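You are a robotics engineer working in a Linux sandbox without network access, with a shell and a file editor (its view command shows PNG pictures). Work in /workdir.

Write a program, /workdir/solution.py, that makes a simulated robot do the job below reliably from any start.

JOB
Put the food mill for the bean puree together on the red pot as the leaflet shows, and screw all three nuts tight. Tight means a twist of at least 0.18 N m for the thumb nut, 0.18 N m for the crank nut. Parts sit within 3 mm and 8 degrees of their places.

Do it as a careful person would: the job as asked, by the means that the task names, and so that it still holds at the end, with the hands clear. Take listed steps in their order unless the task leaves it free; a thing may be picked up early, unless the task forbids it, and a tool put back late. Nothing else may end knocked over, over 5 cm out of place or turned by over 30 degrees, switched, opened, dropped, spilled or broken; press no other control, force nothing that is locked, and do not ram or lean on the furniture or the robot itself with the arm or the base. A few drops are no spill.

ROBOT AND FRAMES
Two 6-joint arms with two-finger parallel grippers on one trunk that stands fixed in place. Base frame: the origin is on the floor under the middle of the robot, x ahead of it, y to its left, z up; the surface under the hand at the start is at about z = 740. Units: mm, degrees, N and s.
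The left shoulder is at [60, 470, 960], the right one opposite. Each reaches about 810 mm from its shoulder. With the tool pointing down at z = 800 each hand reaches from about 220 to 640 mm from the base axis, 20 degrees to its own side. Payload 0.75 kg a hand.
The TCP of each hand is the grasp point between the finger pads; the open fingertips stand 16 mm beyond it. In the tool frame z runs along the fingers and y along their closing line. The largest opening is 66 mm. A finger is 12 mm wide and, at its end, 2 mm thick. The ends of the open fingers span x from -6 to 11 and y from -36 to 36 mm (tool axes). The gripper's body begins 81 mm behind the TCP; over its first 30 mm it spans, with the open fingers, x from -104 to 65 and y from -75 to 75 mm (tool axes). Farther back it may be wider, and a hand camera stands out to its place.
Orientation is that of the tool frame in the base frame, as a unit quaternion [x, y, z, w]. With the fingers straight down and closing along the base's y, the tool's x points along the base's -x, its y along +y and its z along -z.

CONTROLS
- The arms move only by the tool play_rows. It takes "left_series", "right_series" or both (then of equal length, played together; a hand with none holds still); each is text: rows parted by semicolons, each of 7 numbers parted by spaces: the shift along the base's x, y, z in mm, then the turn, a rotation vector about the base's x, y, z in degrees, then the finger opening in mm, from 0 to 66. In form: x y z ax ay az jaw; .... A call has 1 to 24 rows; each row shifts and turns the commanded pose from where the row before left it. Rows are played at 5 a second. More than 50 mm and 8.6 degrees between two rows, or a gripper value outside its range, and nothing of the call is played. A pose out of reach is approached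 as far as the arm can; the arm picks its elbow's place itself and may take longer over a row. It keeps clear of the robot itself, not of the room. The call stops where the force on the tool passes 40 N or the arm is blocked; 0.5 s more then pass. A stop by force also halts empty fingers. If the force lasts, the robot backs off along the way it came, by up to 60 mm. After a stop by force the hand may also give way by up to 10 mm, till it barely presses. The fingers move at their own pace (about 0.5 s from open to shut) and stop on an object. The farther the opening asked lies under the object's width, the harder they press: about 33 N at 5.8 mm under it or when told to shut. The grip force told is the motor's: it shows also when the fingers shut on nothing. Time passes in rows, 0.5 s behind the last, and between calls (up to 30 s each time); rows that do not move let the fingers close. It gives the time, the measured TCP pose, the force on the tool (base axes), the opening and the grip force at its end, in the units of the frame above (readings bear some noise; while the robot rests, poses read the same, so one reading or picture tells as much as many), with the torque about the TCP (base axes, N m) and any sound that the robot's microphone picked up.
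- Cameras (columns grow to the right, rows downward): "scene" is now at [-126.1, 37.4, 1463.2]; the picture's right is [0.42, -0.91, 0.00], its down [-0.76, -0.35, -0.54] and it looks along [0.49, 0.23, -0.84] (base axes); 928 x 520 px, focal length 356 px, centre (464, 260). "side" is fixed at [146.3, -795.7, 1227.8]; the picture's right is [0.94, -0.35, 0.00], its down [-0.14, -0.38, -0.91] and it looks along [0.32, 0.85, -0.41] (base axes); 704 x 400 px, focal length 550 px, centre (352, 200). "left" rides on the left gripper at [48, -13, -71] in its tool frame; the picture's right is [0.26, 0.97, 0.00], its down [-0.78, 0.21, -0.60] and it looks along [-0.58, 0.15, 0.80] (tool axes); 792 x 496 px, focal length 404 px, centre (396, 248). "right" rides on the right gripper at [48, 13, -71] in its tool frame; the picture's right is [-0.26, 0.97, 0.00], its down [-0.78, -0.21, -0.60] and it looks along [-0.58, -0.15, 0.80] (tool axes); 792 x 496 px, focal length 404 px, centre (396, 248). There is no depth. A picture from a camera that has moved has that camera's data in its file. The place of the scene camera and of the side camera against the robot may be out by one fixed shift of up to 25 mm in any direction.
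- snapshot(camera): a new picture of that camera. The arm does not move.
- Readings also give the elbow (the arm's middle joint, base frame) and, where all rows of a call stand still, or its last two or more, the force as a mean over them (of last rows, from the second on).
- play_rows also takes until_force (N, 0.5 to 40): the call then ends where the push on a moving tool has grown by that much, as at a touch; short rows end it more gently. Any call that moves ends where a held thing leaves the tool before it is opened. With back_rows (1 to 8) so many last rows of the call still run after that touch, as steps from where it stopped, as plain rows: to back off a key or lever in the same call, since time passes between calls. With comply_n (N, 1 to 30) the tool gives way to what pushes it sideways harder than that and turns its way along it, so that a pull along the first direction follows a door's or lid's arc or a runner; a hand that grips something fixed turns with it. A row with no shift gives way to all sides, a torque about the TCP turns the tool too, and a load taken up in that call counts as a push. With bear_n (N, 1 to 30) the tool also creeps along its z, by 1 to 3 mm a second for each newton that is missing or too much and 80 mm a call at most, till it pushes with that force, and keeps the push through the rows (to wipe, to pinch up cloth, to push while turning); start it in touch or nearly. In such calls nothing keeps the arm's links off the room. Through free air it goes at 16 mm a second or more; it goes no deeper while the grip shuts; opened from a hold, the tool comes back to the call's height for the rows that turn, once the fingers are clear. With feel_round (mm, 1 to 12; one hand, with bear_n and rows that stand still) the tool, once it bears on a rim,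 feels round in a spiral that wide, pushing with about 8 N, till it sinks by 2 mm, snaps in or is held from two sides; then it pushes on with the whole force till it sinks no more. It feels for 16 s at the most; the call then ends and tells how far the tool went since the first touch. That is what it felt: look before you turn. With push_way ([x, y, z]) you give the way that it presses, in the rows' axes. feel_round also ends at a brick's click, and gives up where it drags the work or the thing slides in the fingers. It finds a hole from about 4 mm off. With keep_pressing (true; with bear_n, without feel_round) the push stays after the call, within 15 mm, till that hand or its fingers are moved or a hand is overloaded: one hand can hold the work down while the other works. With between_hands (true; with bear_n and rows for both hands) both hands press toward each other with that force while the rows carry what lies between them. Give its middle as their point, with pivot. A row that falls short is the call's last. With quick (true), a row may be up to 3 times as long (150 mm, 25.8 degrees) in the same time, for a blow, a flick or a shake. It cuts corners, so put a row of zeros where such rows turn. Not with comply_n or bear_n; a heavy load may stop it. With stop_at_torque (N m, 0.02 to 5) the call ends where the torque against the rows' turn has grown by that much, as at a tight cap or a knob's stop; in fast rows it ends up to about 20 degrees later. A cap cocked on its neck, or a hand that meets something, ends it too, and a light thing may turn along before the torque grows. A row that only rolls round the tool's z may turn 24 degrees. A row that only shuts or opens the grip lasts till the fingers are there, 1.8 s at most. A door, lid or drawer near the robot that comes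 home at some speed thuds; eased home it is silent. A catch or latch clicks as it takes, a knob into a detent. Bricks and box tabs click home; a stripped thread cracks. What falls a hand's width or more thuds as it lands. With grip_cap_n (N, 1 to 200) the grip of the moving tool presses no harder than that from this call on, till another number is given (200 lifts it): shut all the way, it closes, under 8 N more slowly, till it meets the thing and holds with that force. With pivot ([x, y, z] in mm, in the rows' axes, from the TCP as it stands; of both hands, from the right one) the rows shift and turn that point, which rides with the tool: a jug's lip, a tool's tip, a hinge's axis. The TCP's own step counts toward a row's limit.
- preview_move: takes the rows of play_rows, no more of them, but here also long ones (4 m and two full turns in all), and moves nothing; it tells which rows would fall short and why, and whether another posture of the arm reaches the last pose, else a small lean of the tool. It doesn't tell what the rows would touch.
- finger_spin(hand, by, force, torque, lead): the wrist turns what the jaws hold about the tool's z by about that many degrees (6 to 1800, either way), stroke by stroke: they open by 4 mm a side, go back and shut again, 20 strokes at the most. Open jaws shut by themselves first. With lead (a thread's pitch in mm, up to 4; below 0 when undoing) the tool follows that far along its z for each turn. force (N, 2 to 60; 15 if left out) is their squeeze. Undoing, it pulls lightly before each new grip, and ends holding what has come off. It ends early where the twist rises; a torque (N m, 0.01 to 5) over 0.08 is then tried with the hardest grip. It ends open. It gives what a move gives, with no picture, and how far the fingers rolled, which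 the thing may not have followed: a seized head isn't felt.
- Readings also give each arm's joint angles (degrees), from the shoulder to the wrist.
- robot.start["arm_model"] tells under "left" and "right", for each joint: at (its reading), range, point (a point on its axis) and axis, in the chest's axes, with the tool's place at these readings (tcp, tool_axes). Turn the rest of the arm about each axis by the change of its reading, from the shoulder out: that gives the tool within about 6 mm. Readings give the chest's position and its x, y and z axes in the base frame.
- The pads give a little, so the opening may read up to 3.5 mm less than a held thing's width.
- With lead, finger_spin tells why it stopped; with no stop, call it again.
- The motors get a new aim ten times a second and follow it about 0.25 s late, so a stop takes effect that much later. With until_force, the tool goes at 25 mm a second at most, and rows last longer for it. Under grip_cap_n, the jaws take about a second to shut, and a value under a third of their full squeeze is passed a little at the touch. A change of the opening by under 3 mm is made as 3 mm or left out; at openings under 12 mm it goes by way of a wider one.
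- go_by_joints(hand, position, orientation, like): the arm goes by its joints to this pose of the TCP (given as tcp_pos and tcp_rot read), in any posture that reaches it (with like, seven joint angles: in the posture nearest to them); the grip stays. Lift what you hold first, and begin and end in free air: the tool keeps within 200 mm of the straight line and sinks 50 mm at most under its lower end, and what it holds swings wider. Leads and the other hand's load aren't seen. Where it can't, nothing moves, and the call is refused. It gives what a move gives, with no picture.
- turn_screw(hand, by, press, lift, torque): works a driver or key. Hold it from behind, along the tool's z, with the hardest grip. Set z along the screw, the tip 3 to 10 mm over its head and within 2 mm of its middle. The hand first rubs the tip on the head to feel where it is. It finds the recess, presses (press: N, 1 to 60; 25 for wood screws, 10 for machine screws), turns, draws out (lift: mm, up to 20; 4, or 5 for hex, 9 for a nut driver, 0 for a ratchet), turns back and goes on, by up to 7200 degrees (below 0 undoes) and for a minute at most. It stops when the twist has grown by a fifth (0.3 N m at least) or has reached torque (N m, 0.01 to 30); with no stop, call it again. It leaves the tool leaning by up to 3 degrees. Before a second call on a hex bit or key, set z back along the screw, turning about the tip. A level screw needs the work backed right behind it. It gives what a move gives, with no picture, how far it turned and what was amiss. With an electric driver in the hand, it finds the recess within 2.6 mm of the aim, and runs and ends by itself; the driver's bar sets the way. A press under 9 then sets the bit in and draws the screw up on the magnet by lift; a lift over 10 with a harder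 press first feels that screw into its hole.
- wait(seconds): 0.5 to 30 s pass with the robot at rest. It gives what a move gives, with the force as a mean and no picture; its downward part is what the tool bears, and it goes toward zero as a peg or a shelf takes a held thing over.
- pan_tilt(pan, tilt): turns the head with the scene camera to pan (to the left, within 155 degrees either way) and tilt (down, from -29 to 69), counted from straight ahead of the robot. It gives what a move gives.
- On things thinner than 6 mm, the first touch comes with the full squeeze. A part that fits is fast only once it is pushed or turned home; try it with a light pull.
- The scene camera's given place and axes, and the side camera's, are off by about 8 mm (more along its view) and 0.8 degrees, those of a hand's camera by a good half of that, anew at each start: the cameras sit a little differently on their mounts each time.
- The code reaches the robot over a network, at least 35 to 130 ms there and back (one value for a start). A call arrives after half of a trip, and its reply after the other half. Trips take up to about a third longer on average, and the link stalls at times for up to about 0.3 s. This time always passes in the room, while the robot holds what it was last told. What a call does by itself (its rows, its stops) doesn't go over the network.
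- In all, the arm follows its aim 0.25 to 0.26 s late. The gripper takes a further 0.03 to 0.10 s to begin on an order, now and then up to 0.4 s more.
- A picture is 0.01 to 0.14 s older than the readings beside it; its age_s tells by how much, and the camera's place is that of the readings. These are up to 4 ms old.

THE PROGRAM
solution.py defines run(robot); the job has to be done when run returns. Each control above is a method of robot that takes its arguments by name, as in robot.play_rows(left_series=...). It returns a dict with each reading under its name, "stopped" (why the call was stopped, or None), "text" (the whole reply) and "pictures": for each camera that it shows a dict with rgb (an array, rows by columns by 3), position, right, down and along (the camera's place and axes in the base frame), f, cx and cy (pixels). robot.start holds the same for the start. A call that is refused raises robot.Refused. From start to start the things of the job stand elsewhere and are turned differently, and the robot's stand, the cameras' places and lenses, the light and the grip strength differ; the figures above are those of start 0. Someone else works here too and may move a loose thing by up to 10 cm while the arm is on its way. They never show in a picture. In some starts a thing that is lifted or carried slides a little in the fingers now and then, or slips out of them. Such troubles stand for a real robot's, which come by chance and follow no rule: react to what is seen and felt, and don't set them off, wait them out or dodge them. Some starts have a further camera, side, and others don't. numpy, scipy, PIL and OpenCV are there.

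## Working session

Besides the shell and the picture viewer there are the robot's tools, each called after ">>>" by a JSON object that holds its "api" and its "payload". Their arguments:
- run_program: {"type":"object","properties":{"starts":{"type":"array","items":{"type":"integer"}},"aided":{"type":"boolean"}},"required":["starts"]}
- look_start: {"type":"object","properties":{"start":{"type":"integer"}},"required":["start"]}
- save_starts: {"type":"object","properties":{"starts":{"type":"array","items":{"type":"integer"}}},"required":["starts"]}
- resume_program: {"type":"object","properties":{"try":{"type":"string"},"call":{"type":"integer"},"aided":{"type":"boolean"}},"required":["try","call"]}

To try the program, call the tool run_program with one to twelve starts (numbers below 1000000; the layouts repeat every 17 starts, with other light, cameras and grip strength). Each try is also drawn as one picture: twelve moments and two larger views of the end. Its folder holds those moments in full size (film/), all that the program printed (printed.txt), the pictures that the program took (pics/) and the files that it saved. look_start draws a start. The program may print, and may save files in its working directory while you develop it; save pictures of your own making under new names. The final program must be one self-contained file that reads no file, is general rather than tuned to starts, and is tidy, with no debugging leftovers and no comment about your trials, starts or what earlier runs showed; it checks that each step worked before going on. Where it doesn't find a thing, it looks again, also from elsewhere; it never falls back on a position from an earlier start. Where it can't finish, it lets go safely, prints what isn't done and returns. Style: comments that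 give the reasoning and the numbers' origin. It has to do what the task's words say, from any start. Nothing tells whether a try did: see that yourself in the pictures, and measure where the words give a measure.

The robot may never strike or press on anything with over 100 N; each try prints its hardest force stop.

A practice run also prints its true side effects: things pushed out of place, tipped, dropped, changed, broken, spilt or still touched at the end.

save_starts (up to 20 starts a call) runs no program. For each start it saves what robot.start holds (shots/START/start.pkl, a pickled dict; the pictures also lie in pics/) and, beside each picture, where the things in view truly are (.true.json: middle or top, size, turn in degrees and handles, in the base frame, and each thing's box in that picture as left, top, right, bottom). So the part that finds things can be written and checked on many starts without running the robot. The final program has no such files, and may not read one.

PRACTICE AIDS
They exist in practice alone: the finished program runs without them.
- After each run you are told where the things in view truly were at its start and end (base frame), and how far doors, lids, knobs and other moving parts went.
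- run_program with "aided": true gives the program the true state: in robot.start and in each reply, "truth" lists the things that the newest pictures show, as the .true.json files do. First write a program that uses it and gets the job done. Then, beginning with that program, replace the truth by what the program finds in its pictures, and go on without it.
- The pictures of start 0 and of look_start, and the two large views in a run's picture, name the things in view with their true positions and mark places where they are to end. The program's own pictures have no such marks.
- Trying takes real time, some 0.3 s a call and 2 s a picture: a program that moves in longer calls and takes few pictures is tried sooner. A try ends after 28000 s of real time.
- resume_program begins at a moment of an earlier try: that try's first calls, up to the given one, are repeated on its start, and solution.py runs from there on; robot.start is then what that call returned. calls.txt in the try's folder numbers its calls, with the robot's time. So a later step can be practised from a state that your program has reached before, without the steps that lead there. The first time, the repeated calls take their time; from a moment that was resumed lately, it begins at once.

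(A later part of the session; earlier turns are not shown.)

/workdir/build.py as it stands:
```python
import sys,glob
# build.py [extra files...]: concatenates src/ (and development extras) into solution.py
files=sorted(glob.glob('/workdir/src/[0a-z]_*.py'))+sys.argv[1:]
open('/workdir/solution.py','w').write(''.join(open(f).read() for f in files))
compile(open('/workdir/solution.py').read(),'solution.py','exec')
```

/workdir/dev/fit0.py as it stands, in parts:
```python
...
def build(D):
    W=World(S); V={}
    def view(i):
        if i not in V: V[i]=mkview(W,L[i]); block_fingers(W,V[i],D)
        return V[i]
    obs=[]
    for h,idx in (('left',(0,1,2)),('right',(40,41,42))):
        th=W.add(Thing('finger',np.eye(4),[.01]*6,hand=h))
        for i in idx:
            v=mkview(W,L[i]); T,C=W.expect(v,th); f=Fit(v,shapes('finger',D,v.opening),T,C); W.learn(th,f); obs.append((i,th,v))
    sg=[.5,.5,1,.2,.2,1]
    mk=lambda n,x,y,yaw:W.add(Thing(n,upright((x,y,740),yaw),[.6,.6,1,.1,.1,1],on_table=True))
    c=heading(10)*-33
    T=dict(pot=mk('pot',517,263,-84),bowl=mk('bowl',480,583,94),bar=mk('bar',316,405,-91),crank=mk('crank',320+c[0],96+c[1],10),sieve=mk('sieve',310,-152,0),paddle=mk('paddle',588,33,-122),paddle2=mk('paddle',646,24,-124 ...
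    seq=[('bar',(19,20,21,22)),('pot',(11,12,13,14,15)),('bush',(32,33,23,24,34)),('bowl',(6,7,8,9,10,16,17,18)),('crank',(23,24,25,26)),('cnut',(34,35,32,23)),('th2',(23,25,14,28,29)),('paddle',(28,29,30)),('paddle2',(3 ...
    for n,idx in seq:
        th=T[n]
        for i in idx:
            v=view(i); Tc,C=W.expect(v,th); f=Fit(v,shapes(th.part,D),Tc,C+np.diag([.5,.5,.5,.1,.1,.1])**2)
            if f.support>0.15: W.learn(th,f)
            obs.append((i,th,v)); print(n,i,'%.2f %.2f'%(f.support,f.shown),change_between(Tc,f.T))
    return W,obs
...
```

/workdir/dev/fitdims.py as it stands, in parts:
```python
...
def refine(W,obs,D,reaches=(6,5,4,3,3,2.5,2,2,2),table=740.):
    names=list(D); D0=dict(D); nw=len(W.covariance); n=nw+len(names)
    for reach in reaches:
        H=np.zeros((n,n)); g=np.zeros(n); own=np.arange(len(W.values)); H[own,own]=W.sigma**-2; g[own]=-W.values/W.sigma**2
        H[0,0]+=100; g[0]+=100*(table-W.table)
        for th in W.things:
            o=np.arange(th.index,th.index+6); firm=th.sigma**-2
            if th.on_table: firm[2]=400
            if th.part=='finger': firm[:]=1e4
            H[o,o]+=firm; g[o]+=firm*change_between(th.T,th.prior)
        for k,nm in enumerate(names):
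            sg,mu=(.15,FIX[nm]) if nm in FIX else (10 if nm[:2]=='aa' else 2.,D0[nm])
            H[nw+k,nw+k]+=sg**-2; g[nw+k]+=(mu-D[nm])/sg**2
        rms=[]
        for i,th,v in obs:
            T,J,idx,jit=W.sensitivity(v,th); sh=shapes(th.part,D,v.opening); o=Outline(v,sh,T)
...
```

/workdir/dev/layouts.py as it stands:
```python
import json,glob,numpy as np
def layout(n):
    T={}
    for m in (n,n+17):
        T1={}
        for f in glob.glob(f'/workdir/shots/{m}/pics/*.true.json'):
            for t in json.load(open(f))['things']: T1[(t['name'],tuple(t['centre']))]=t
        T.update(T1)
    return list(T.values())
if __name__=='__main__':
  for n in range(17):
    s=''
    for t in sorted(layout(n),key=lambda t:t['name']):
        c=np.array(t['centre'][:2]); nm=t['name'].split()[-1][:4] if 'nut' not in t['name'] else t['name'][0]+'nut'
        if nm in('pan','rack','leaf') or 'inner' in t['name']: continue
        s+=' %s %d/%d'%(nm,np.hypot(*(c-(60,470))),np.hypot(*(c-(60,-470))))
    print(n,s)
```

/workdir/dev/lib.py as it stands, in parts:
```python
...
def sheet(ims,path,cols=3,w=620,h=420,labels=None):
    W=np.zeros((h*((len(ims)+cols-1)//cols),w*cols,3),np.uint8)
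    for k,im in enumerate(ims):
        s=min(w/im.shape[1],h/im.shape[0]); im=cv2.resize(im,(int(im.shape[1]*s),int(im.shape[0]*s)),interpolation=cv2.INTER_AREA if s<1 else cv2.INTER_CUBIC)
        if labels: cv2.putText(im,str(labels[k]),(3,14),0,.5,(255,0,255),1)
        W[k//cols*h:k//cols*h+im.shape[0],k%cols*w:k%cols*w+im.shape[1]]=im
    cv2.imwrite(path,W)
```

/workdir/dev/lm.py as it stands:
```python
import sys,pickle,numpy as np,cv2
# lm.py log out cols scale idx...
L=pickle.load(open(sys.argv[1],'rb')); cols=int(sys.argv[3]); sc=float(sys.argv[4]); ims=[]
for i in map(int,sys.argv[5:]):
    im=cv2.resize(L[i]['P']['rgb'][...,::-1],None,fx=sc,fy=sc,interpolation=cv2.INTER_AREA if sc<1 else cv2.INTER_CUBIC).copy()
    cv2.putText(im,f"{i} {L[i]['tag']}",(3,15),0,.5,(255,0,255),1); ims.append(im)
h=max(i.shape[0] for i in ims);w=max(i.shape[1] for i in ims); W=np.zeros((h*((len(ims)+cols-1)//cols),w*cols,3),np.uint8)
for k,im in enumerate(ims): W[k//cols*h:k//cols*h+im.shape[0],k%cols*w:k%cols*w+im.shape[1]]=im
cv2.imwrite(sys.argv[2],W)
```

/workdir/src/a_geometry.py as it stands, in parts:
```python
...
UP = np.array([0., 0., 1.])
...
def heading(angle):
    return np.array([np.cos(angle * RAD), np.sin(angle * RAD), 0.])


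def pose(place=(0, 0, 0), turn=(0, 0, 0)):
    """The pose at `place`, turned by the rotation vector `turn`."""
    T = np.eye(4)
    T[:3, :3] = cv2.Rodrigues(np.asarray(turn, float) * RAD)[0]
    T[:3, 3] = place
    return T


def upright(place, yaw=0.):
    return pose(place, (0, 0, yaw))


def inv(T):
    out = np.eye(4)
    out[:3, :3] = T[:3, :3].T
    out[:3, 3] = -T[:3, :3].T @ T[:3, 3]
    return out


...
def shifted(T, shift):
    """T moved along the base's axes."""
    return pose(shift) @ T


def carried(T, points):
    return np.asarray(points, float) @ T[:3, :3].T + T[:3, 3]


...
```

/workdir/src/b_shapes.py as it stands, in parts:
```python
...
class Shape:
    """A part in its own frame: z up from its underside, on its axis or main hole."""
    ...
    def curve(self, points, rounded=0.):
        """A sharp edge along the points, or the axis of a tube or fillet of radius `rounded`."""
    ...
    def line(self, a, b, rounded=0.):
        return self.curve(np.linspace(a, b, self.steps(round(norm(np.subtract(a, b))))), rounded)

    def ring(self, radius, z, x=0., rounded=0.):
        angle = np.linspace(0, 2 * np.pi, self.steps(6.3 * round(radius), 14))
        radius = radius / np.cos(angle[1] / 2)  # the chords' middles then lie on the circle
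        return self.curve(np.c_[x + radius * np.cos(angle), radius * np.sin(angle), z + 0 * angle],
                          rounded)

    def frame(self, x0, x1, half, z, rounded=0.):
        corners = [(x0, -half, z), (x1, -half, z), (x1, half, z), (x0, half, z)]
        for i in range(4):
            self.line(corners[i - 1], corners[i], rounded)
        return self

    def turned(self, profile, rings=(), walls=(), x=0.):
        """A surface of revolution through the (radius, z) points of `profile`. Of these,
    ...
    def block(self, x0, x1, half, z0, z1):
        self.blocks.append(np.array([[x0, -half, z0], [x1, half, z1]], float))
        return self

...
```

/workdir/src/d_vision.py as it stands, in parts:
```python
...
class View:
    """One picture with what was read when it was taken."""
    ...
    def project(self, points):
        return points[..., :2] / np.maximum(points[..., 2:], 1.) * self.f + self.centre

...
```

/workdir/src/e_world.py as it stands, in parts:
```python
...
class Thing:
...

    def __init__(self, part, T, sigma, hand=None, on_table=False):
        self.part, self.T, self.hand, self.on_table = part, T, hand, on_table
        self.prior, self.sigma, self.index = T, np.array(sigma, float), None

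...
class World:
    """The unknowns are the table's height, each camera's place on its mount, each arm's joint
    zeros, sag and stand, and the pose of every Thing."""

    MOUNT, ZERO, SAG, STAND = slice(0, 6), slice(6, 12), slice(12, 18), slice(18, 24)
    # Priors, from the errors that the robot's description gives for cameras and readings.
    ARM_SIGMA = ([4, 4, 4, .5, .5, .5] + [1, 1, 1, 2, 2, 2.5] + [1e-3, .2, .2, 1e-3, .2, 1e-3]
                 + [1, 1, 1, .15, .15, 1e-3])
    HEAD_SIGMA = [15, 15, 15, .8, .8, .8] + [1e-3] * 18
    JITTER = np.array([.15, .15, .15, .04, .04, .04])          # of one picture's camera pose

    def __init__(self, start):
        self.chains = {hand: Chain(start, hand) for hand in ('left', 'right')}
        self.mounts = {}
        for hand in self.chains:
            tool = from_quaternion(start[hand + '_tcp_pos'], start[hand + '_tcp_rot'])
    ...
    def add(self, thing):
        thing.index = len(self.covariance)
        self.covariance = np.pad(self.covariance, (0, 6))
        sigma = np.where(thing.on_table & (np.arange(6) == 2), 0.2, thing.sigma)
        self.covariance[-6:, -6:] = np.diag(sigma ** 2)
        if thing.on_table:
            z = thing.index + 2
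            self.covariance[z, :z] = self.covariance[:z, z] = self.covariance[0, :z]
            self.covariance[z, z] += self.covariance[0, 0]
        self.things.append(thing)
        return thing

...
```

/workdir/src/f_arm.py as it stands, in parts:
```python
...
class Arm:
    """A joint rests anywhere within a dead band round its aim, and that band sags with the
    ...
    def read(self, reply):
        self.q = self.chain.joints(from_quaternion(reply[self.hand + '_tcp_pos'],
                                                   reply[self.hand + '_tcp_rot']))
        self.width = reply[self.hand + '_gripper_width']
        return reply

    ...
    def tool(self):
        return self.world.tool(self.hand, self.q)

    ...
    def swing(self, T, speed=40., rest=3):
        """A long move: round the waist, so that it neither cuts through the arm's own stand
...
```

```bash
cd /workdir; cat > src/c_parts.py <<'E'


# ----------------------------------------------------------------------------------------
# The parts. All sizes were measured by fitting these models to pictures from many sides.
# ----------------------------------------------------------------------------------------

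class Part:
    """`bodies` are upright rings (x, y, inner radius, outer radius, top) that enclose it.
    `period` is the turn after which it looks the same, 0 if it is round."""

    def __init__(self, name, shape, bodies, period=0, grips=()):
        self.name, self.shape, self.period, self.grips = name, shape, period, grips
        self.bodies = np.array(bodies, float)
        self.height = self.bodies[:, 4].max()


class Grip:
    """The fingertips reach down to `place` on the part and find it `width` thick. They close
    along the part's y axis if `square`, and otherwise at any angle."""

    def __init__(self, place, width, square=False, pad_x=1.5):
        self.place, self.width, self.square, self.pad_x = place, width, square, pad_x


def pot_shape():
    shape = Shape(7.).turned([(0, 0), (84, 0), (95, 11), (94.8, 84), (92.3, 85), (90, 85),
                              (89, 5), (0, 5)], rings=(4,), walls=(2,)).ring(94, 84.2, rounded=.8)
    shape.spacing = 4.
    for y in (1, -1):
        shape.line((-16, y * 118, 70.3), (16, y * 118, 70.3), rounded=5)
        for x in (1, -1):
            shape.line((x * 27.3, y * 97, 69), (x * 24.3, y * 112, 70.3), rounded=5)
    return shape


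def bowl_shape():
    shape = Shape(7.).turned([(51.8, 2.8), (61.2, 2.8), (85.4, 60.9), (93.7, 60.9), (93.7, 77.5),
                              (96, 77.5), (96, 58.3), (87.3, 58.3), (64, 0)],
                             rings=(0, 1, 2, 4, 5, 6), walls=(5, 7))
    shape.spacing = 4.
    for x in (1, -1):
        shape.block(*sorted((x * 98, x * 147)), 11.2, 64.7, 76.2)
        for z in (75.5, 65.4):
            shape.line((x * 146.1, -10, z), (x * 146.1, 10, z), rounded=1.7)
            for y in (10.5, -10.5):
                shape.line((x * 100, y, z), (x * 145, y, z), rounded=1.7)
        shape.turned([(3.1, 77.2), (3.1, 99.3), (2.4, 100), (0, 100)], rings=(2,), walls=(0,),
                     x=x * STUD)
    return shape


def sieve_shape():
    return Shape(4.).turned([(59.5, 0), (59.5, 3.2), (5.9, 3.2), (5.9, 18), (4.7, 19), (0, 19)],
                            rings=(1, 4), walls=(2,))


def paddle_shape():
    """A blade that winds up by 22 mm, a hub, a round shaft, a square and a thread."""
    shape, share = Shape(4.), np.linspace(0, 1, 70)
    blade = np.array([heading(1 + 333 * s) for s in share])
    rise = np.outer(1 + 21.9 * share, UP)
    shape.curve(56.2 * blade + rise)
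    for end in (0, -1):
        shape.line(18 * blade[end] + rise[end], 54 * blade[end] + rise[end])
    shape.spacing = 3.
    shape.turned([(14.5, 2), (14.5, 20), (14.5, 27.9), (13.3, 29.1), (6.3, 29.1), (6.3, 81.9),
                  (4.5, 81.9), (4.5, 90), (3.1, 90), (3.1, 103.4), (2.3, 104.1), (0, 104.1)],
                 rings=(5, 10), walls=(1, 4, 8)).ring(13.3, 27.9, rounded=1.2)
    for x, y in ((4.5, 4.5), (4.5, -4.5), (-4.5, 4.5), (-4.5, -4.5)):
        shape.line((x, y, 83), (x, y, 89))
    return shape.frame(-4.5, 4.5, 4.5, 90)


def bush_shape():
    return Shape(2.5).turned([(12.15, 0), (12.15, 41), (6.95, 41), (6.95, 0)], rings=(0, 1, 2),
                             walls=(0,))


def bar_shape():
    shape = Shape(5.).frame(-127.1, 127.1, 13.2, 10).block(-127, 127, 13.2, 0, 10)
    return shape.ring(7, 10).ring(3.65, 10, STUD).ring(3.65, 10, -STUD)


def crank_shape():
    shape = Shape(3.).frame(-14.1, 80.1, 12.1, 8.6).block(-14.1, 80.1, 12.1, 0, 8.6)
    shape.turned([(7.3, 8.6), (11.7, 16), (13.1, 38), (8, 46), (0, 46)], rings=(3,),
                 walls=(0, 1), x=KNOB).ring(6.2, 38, KNOB, rounded=6.9)
    shape.spacing = 2.
    return shape.frame(-4.85, 4.85, 4.85, 8.6)


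def nut_shape(radius, height):
    return Shape(2.).turned([(0, 0), (radius - .7, 0), (radius, 1), (radius, height - 1.7),
                             (radius - 1.7, height), (0, height)], rings=(1,), walls=(2,)).ring(
        radius - 2.4, height - 1.7, rounded=1.7)


def finger_shape(opening):
    """The sharp edges of both fingers near their tips, in the tool's frame."""
    shape = Shape(2.)
    for side in (1, -1):
        front, back, inner, outer, shoulder = (
            np.array([x, side * (y + opening / 2), z]) for x, y, z in (
                (7.8, 0, 16.2), (-1.8, 0, 16.2), (-17.2, 4.3, -26.6), (7.8, 2.5, 16.2),
                (13.5, 14.3, -11.3)))
        shape.curve(np.linspace(front, back, 8)[1:-1])
        shape.curve(np.linspace(back, inner, 20)[1:]).curve(np.linspace(outer, shoulder, 16)[1:])
    return shape


STUD, KNOB, FINGERTIP = 113.1, 66.8, 16.2

POT = Part('pot', pot_shape(), [(0, 0, 88, 95, 85), (0, 0, 0, 89, 5)] + [
    (x, y, 0, 18, 76) for x in (-16, 16) for y in (-107, 107)], 180)
BOWL = Part('mill bowl', bowl_shape(), [(0, 0, 93, 96, 78), (0, 0, 84, 96, 61), (0, 0, 72, 96, 45)]
            + [(s * x, 0, 0, 15, 78) for x in (108, 122, 136) for s in (1, -1)]
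            + [(s * STUD, 0, 0, 5, 100) for s in (1, -1)], 180,
            [Grip((0, y, 64), 2.4, square=True) for y in (94.8, -94.8)])
SIEVE = Part('sieve disc', sieve_shape(), [(0, 0, 0, 60, 3), (0, 0, 0, 6, 19)], 0,
             [Grip((0, 0, 5.5), 12)])
PADDLE = Part('paddle', paddle_shape(), [(0, 0, 0, 57, 24), (0, 0, 0, 15, 29), (0, 0, 0, 7, 104)],
              360, [Grip((0, 0, 50), 12.5)])
BUSH = Part('spacer bush', bush_shape(), [(0, 0, 0, 12, 41)], 0, [Grip((0, 0, 19), 24)])
BAR = Part('bridge bar', bar_shape(), [(x, 0, 0, 16, 10) for x in np.linspace(-116, 116, 13)], 180,
           [Grip((0, 0, 2), 26, square=True)])
CRANK = Part('crank', crank_shape(), [(x, 0, 0, 15, 9) for x in (-3, 15, 33, 51, 69)]
             + [(KNOB, 0, 0, 13.5, 46)], 360, [Grip((28, 0, 2), 24, square=True)])
# The wrist will spin the nuts, so they are gripped right on its axis.
THUMB_NUT = Part('thumb nut', nut_shape(13.3, 18.7), [(0, 0, 0, 13.5, 19)], 0,
                 [Grip((0, 0, 3.5), 26, pad_x=0)])
CRANK_NUT = Part('crank nut', nut_shape(14.3, 21.9), [(0, 0, 0, 14.5, 22)], 0,
                 [Grip((0, 0, 4.5), 28, pad_x=0)])

# Heights of the undersides above the table once the mill is together: the bowl's step lies on
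# the pot's rim, and each further part on the one before.
BOWL_SEAT = 85 - 58.3
SEAT = {BOWL: BOWL_SEAT, SIEVE: BOWL_SEAT + 2.8, PADDLE: BOWL_SEAT + 6, BUSH: BOWL_SEAT + 35.1,
        BAR: BOWL_SEAT + 77.3, THUMB_NUT: BOWL_SEAT + 87.3, CRANK: BOWL_SEAT + 87.9,
        CRANK_NUT: BOWL_SEAT + 96.5}
E
python - <<'E'
s=open('/workdir/src/e_world.py').read()
s=s.replace('''    def __init__(self, part, T, sigma, hand=None, on_table=False):
        self.part, self.T, self.hand, self.on_table = part, T, hand, on_table
''','''    def __init__(self, part, T, sigma, hand=None, rise=None):
        """T is in the base frame, or in the tool frame of `hand`; `sigma` tells how sure it
        is. `rise` is the height above the table, if that is known."""
        self.part, self.T, self.hand, self.rise = part, T, hand, rise
''')
s=s.replace('''        sigma = np.where(thing.on_table & (np.arange(6) == 2), 0.2, thing.sigma)
        self.covariance[-6:, -6:] = np.diag(sigma ** 2)
        if thing.on_table:
''','''        self.covariance[-6:, -6:] = np.diag(thing.sigma ** 2)
        if thing.rise is not None:
            thing.T = shifted(thing.T, UP * (self.table + thing.rise - thing.T[2, 3]))
''')
s=s.replace('''                if thing.on_table:
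                    z, firm[2] = own[2], 0
                    H[np.ix_([0, z], [0, z])] += np.array([[25, -25], [-25, 25]])
                    g[[0, z]] += np.array([25, -25]) * (thing.T[2, 3] - self.table)
''','''                if thing.rise is not None:
                    pair, tie, firm[2] = [0, own[2]], np.array([1, -1]) * firm[2], 0
                    H[np.ix_(pair, pair)] += np.array([tie, -tie])
                    g[pair] += tie * (thing.T[2, 3] - self.table - thing.rise)
''')
s=s.replace("+ [1, 1, 1, .15, .15, 1e-3])","+ [2, 2, 1, .15, .15, 1e-3])")
open('/workdir/src/e_world.py','w').write(s)
E
sed -i 's/\[.6,.6,1,.1,.1,1\],on_table=True/[.6,.6,.1,.1,.1,1],rise=0/' dev/fit0.py; sed -i 's/if th.on_table: firm/if th.rise is not None: firm/' dev/fitdims.py
python dev/lm.py runs/007_start14/log.pkl pics/m1.png 3 0.6 1 2 3 4 42 44
```

```text
(no output)
```

View /workdir/pics/m1.png

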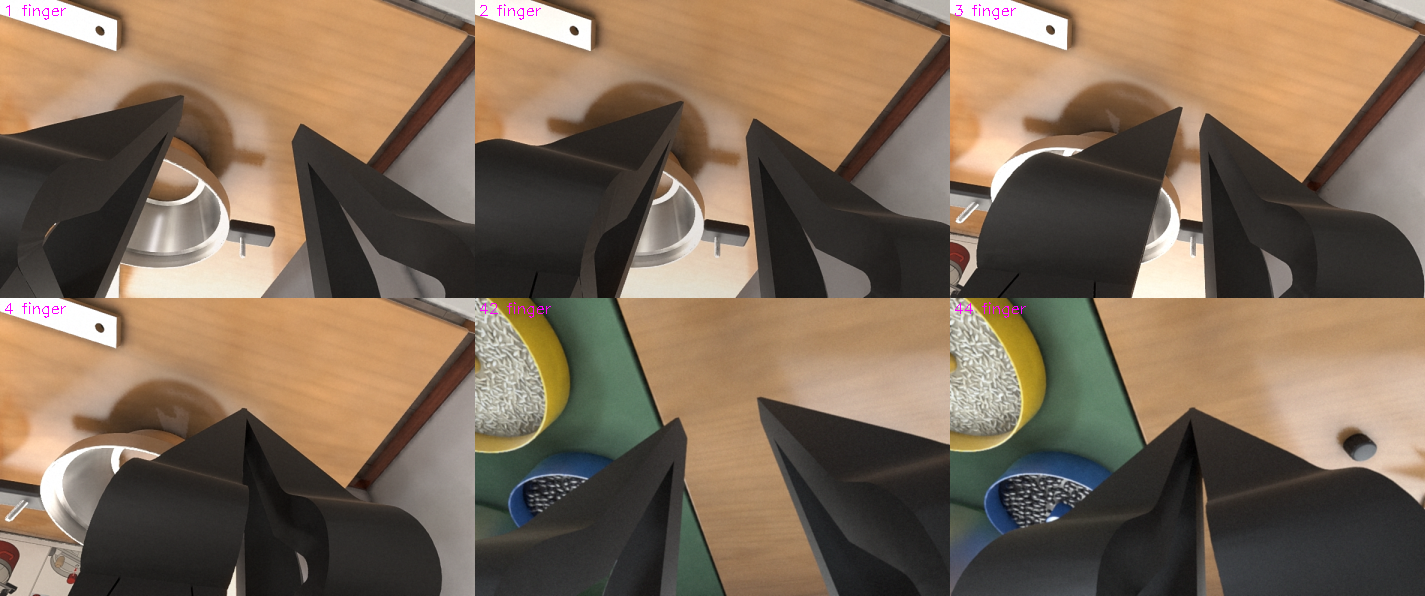

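```bash
cd /workdir; cat > /tmp/a.py <<'E'
import sys; sys.path.insert(0,'/workdir/dev')
from lib import *
ims=[]
for n in (0,9):
  S=pickle.load(open(f'/workdir/shots/{n}/start.pkl','rb'))
  for c in ('scene','side'):
    v=View(c,S['pictures'][c]); im=v.rgb[...,::-1].copy()
    for z,col in ((833,(0,255,0)),(740,(0,0,255))):
        for x in (160,):
            P=np.array([(x,y,z) for y in range(-600,601,20)]); 
            for p in v.project(carried(inv(v.given),P)): cv2.circle(im,tuple(p.astype(int)),1,col,-1)
    ims.append(im)
sheet(ims,'/workdir/pics/m1.png',2,860,480)
E
python /tmp/a.py
```

```text
(no output)
```

View /workdir/pics/m1.png

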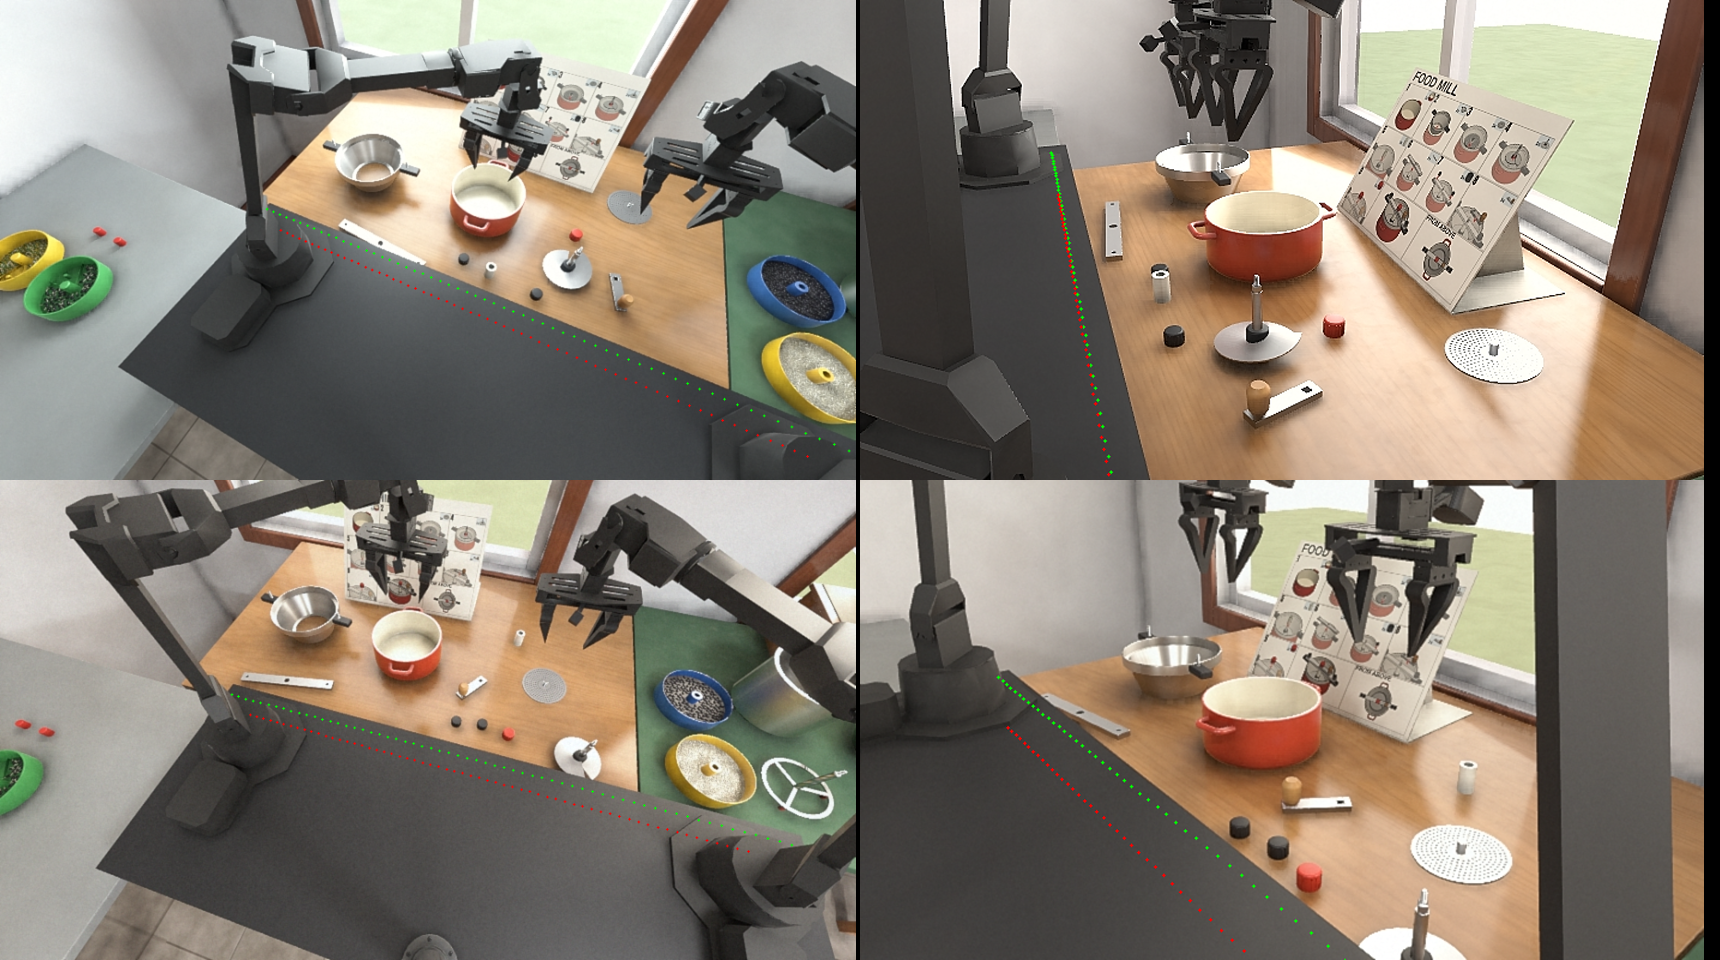

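```bash
cd /workdir; cat > /tmp/a.py <<'E'
import sys; sys.path.insert(0,'/workdir/dev')
from lib import *
from layouts import layout
xs=np.arange(150,215,1.); zs=np.arange(780,880,2.); tot={}
for c in ('scene','side'):
  A=[]
  for n in range(34):
    S=pickle.load(open(f'/workdir/shots/{n}/start.pkl','rb')); v=View(c,S['pictures'][c]); g=np.log(v.soft.mean(2)+10).astype(np.float32)
    X,Z,Y=np.meshgrid(xs,zs,np.arange(-200,300,10.),indexing='ij'); P=v.project(carried(inv(v.given),np.stack([X,Y,Z],-1))).astype(np.float32)
    s=cv2.remap(g,P.reshape(len(xs)*len(zs),-1,2),None,cv2.INTER_LINEAR,borderMode=cv2.BORDER_REPLICATE).mean(1).reshape(len(xs),len(zs))
    A.append(xs[np.argmax(np.diff(s,axis=0),0)]+.5)
  print(c,np.median(A,0)[::5],np.std(A,0)[25])
print(zs[::5])
for n in range(17): print(n,[(t['name'][-4:],t['centre'][:2],t['yaw']) for t in layout(n) if t['centre'][0]<275])
E
python /tmp/a.py
cat > dev/t_prev.py <<'E'

def run(robot):
    W=World(robot.start); a=Arm(robot,W,'left'); DOWN=pose(turn=(0,180,0))
    for yaw in (90,-90,0):
      a.swing(upright((260,300,920),yaw)@DOWN); p=a.chain.tool(a.aim)[:3,3]
      for x,z,j in ((260,758,66),(240,758,66),(224,758,66),(224,758,36),(205,758,36),(150,858,36),(150,835,36)):
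        o=robot.preview_move(left_series='%.1f 0 0 0 0 0 %d;0 0 %.1f 0 0 0 %d'%(x-p[0],j,z-p[2],j)); print(yaw,x,z,j,o['text'][:230].replace('\n',' '))
E
python build.py dev/t_prev.py
```

```text
scene [208.5 207.  203.5 201.  196.5 191.5 187.  184.  179.5 175.5] 9.273991611772404
side [185.5 187.  192.  191.5 192.5 191.5 189.  186.  184.  182.5] 13.66558706738184
[780. 790. 800. 810. 820. 830. 840. 850. 860. 870.]
0 [('bush', [266.0, 57.0], -135.0), (' bar', [231.0, 336.0], -96.0), (' nut', [259.0, -61.0], 122.0)]
1 [('rank', [242.0, 109.0], 97.0), (' nut', [256.0, 3.0], 168.0)]
2 []
3 []
4 []
5 [('rank', [267.0, 50.0], 119.0)]
6 []
7 [(' bar', [268.0, 360.0], 113.0), (' nut', [250.0, 72.0], -1.0)]
8 []
9 [('ddle', [263.0, -229.0], -138.0), (' bar', [271.0, 548.0], 100.0)]
10 []
11 []
12 []
13 []
14 []
15 []
16 [(' nut', [269.0, -24.0], 105.0), (' nut', [269.0, -23.0], 105.0)]
```

>>> {"api": "run_program", "payload": {"starts": [9], "aided": true}}

```text
start 9: the program ran to its end; ended at 17 s after 25 calls; force stops 0; side effects: none; picture: runs/010_start9/film.png
truly, at the start (base frame, mm): enamel pot middle [457.0, 260.0, 782.0], turned -81.0 degrees; mill bowl middle [479.0, 578.0, 790.0], turned -96.0 degrees; sieve disc middle [463.0, -131.0, 749.0], turned -153.0 degrees; mill paddle middle [263.0, -229.0, 792.0], turned -138.0 degrees; spacer bush middle [597.0, -37.0, 761.0], turned 63.0 degrees; bridge bar middle [271.0, 548.0, 745.0], turned 100.0 degrees; crank middle [395.0, 58.0, 763.0], turned 146.0 degrees; thumb nut middle [278.0, 72.0, 749.0], turned -92.0 degrees; thumb nut middle [289.0, 8.0, 749.0], turned 93.0 degrees; crank nut middle [279.0, -60.0, 751.0], turned -77.0 degrees; leaflet middle [732.0, 331.0,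 873.0], turned -87.0 degrees
truly, at the end (base frame, mm): enamel pot middle [457.0, 260.0, 782.0], turned -81.0 degrees; mill bowl middle [479.0, 578.0, 790.0], turned -96.0 degrees; sieve disc middle [463.0, -131.0, 749.0], turned -153.0 degrees; mill paddle middle [263.0, -229.0, 792.0], turned -138.0 degrees; spacer bush middle [597.0, -37.0, 761.0], turned 63.0 degrees; bridge bar middle [271.0, 548.0, 745.0], turned 100.0 degrees; crank middle [395.0, 58.0, 763.0], turned 146.0 degrees; thumb nut middle [278.0, 72.0, 749.0], turned -92.0 degrees; thumb nut middle [289.0, 8.0, 749.0], turned 93.0 degrees; crank nut middle [279.0, -60.0, 751.0], turned -77.0 degrees
eet the robot's body; short by 97.0 mm and 0.0 degrees; no clear posture reaches the last pose from here)
90 150 858 36 every row is in reach
90 150 835 36 left hand would fall short: row 2 (row 2: the arm would meet the robot's body; short by 20.0 mm and 0.0 degrees; no clear posture reaches the last pose from here)
-90 260 758 66 every row is in reach
-90 240 758 66 left hand would fall short: row 2 (row 2: the arm would meet the robot's body; short by 13.0 mm and 0.0 degrees; no clear posture reaches the last pose from here; it does with the tool turned by [0.0, 15.0, 0.0] degrees about the 
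-90 224 758 66 left hand would fall short: row 2 (row 2: the arm would meet the robot's body; short by 73.0 mm and 0.0 degrees; no clear posture reaches the last pose from here; it does with the tool turned by [0.0, 30.0, -1.0] degrees about the
-90 224 758 36 left hand would fall short: row 2 (row 2: the arm would meet the robot's body; short by 73.0 mm and 0.0 degrees; no clear posture reaches the last pose from here; it does with the tool turned by [0.0, 30.0, -1.0] degrees about the
-90 205 758 36 left hand would fall short: row 2 (row 2: the arm would meet the robot's body; short by 99.0 mm and 0.0 degrees; no clear posture reaches the last pose from here)
-90 150 858 36 every row is in reach
-90 150 835 36 left hand would fall short: row 2 (row 2: the arm would meet the robot's body; short by 23.0 mm and 0.0 degrees; no clear posture reaches the last pose from here)
0 260 758 66 every row is in reach
0 240 758 66 every row is in reach
0 224 758 66 left hand would fall short: row 2 (row 2: the arm would meet the robot's body; short by 10.0 mm and 0.0 degrees; no clear posture reaches the last pose from here; it does with the tool turned by [-11.0, 11.0, 0.0] degrees about th
0 224 758 36 left hand would fall short: row 2 (row 2: the arm would meet the robot's body; short by 10.0 mm and 0.0 degrees; no clear posture reaches the last pose from here; it does with the tool turned by [-11.0, 11.0, 0.0] degrees about th
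0 205 758 36 left hand would fall short: row 2 (row 2: the arm would meet the robot's body; short by 33.0 mm and 0.0 degrees; no clear posture reaches the last pose from here; it does with the tool turned by [-11.0, 11.0, 0.0] degrees about th
0 150 858 36 every row is in reach
0 150 835 36 left hand would fall short: row 2 (row 2: the arm would meet the robot's body; short by 20.0 mm and 0.0 degrees; no clear posture reaches the last pose from here)
```

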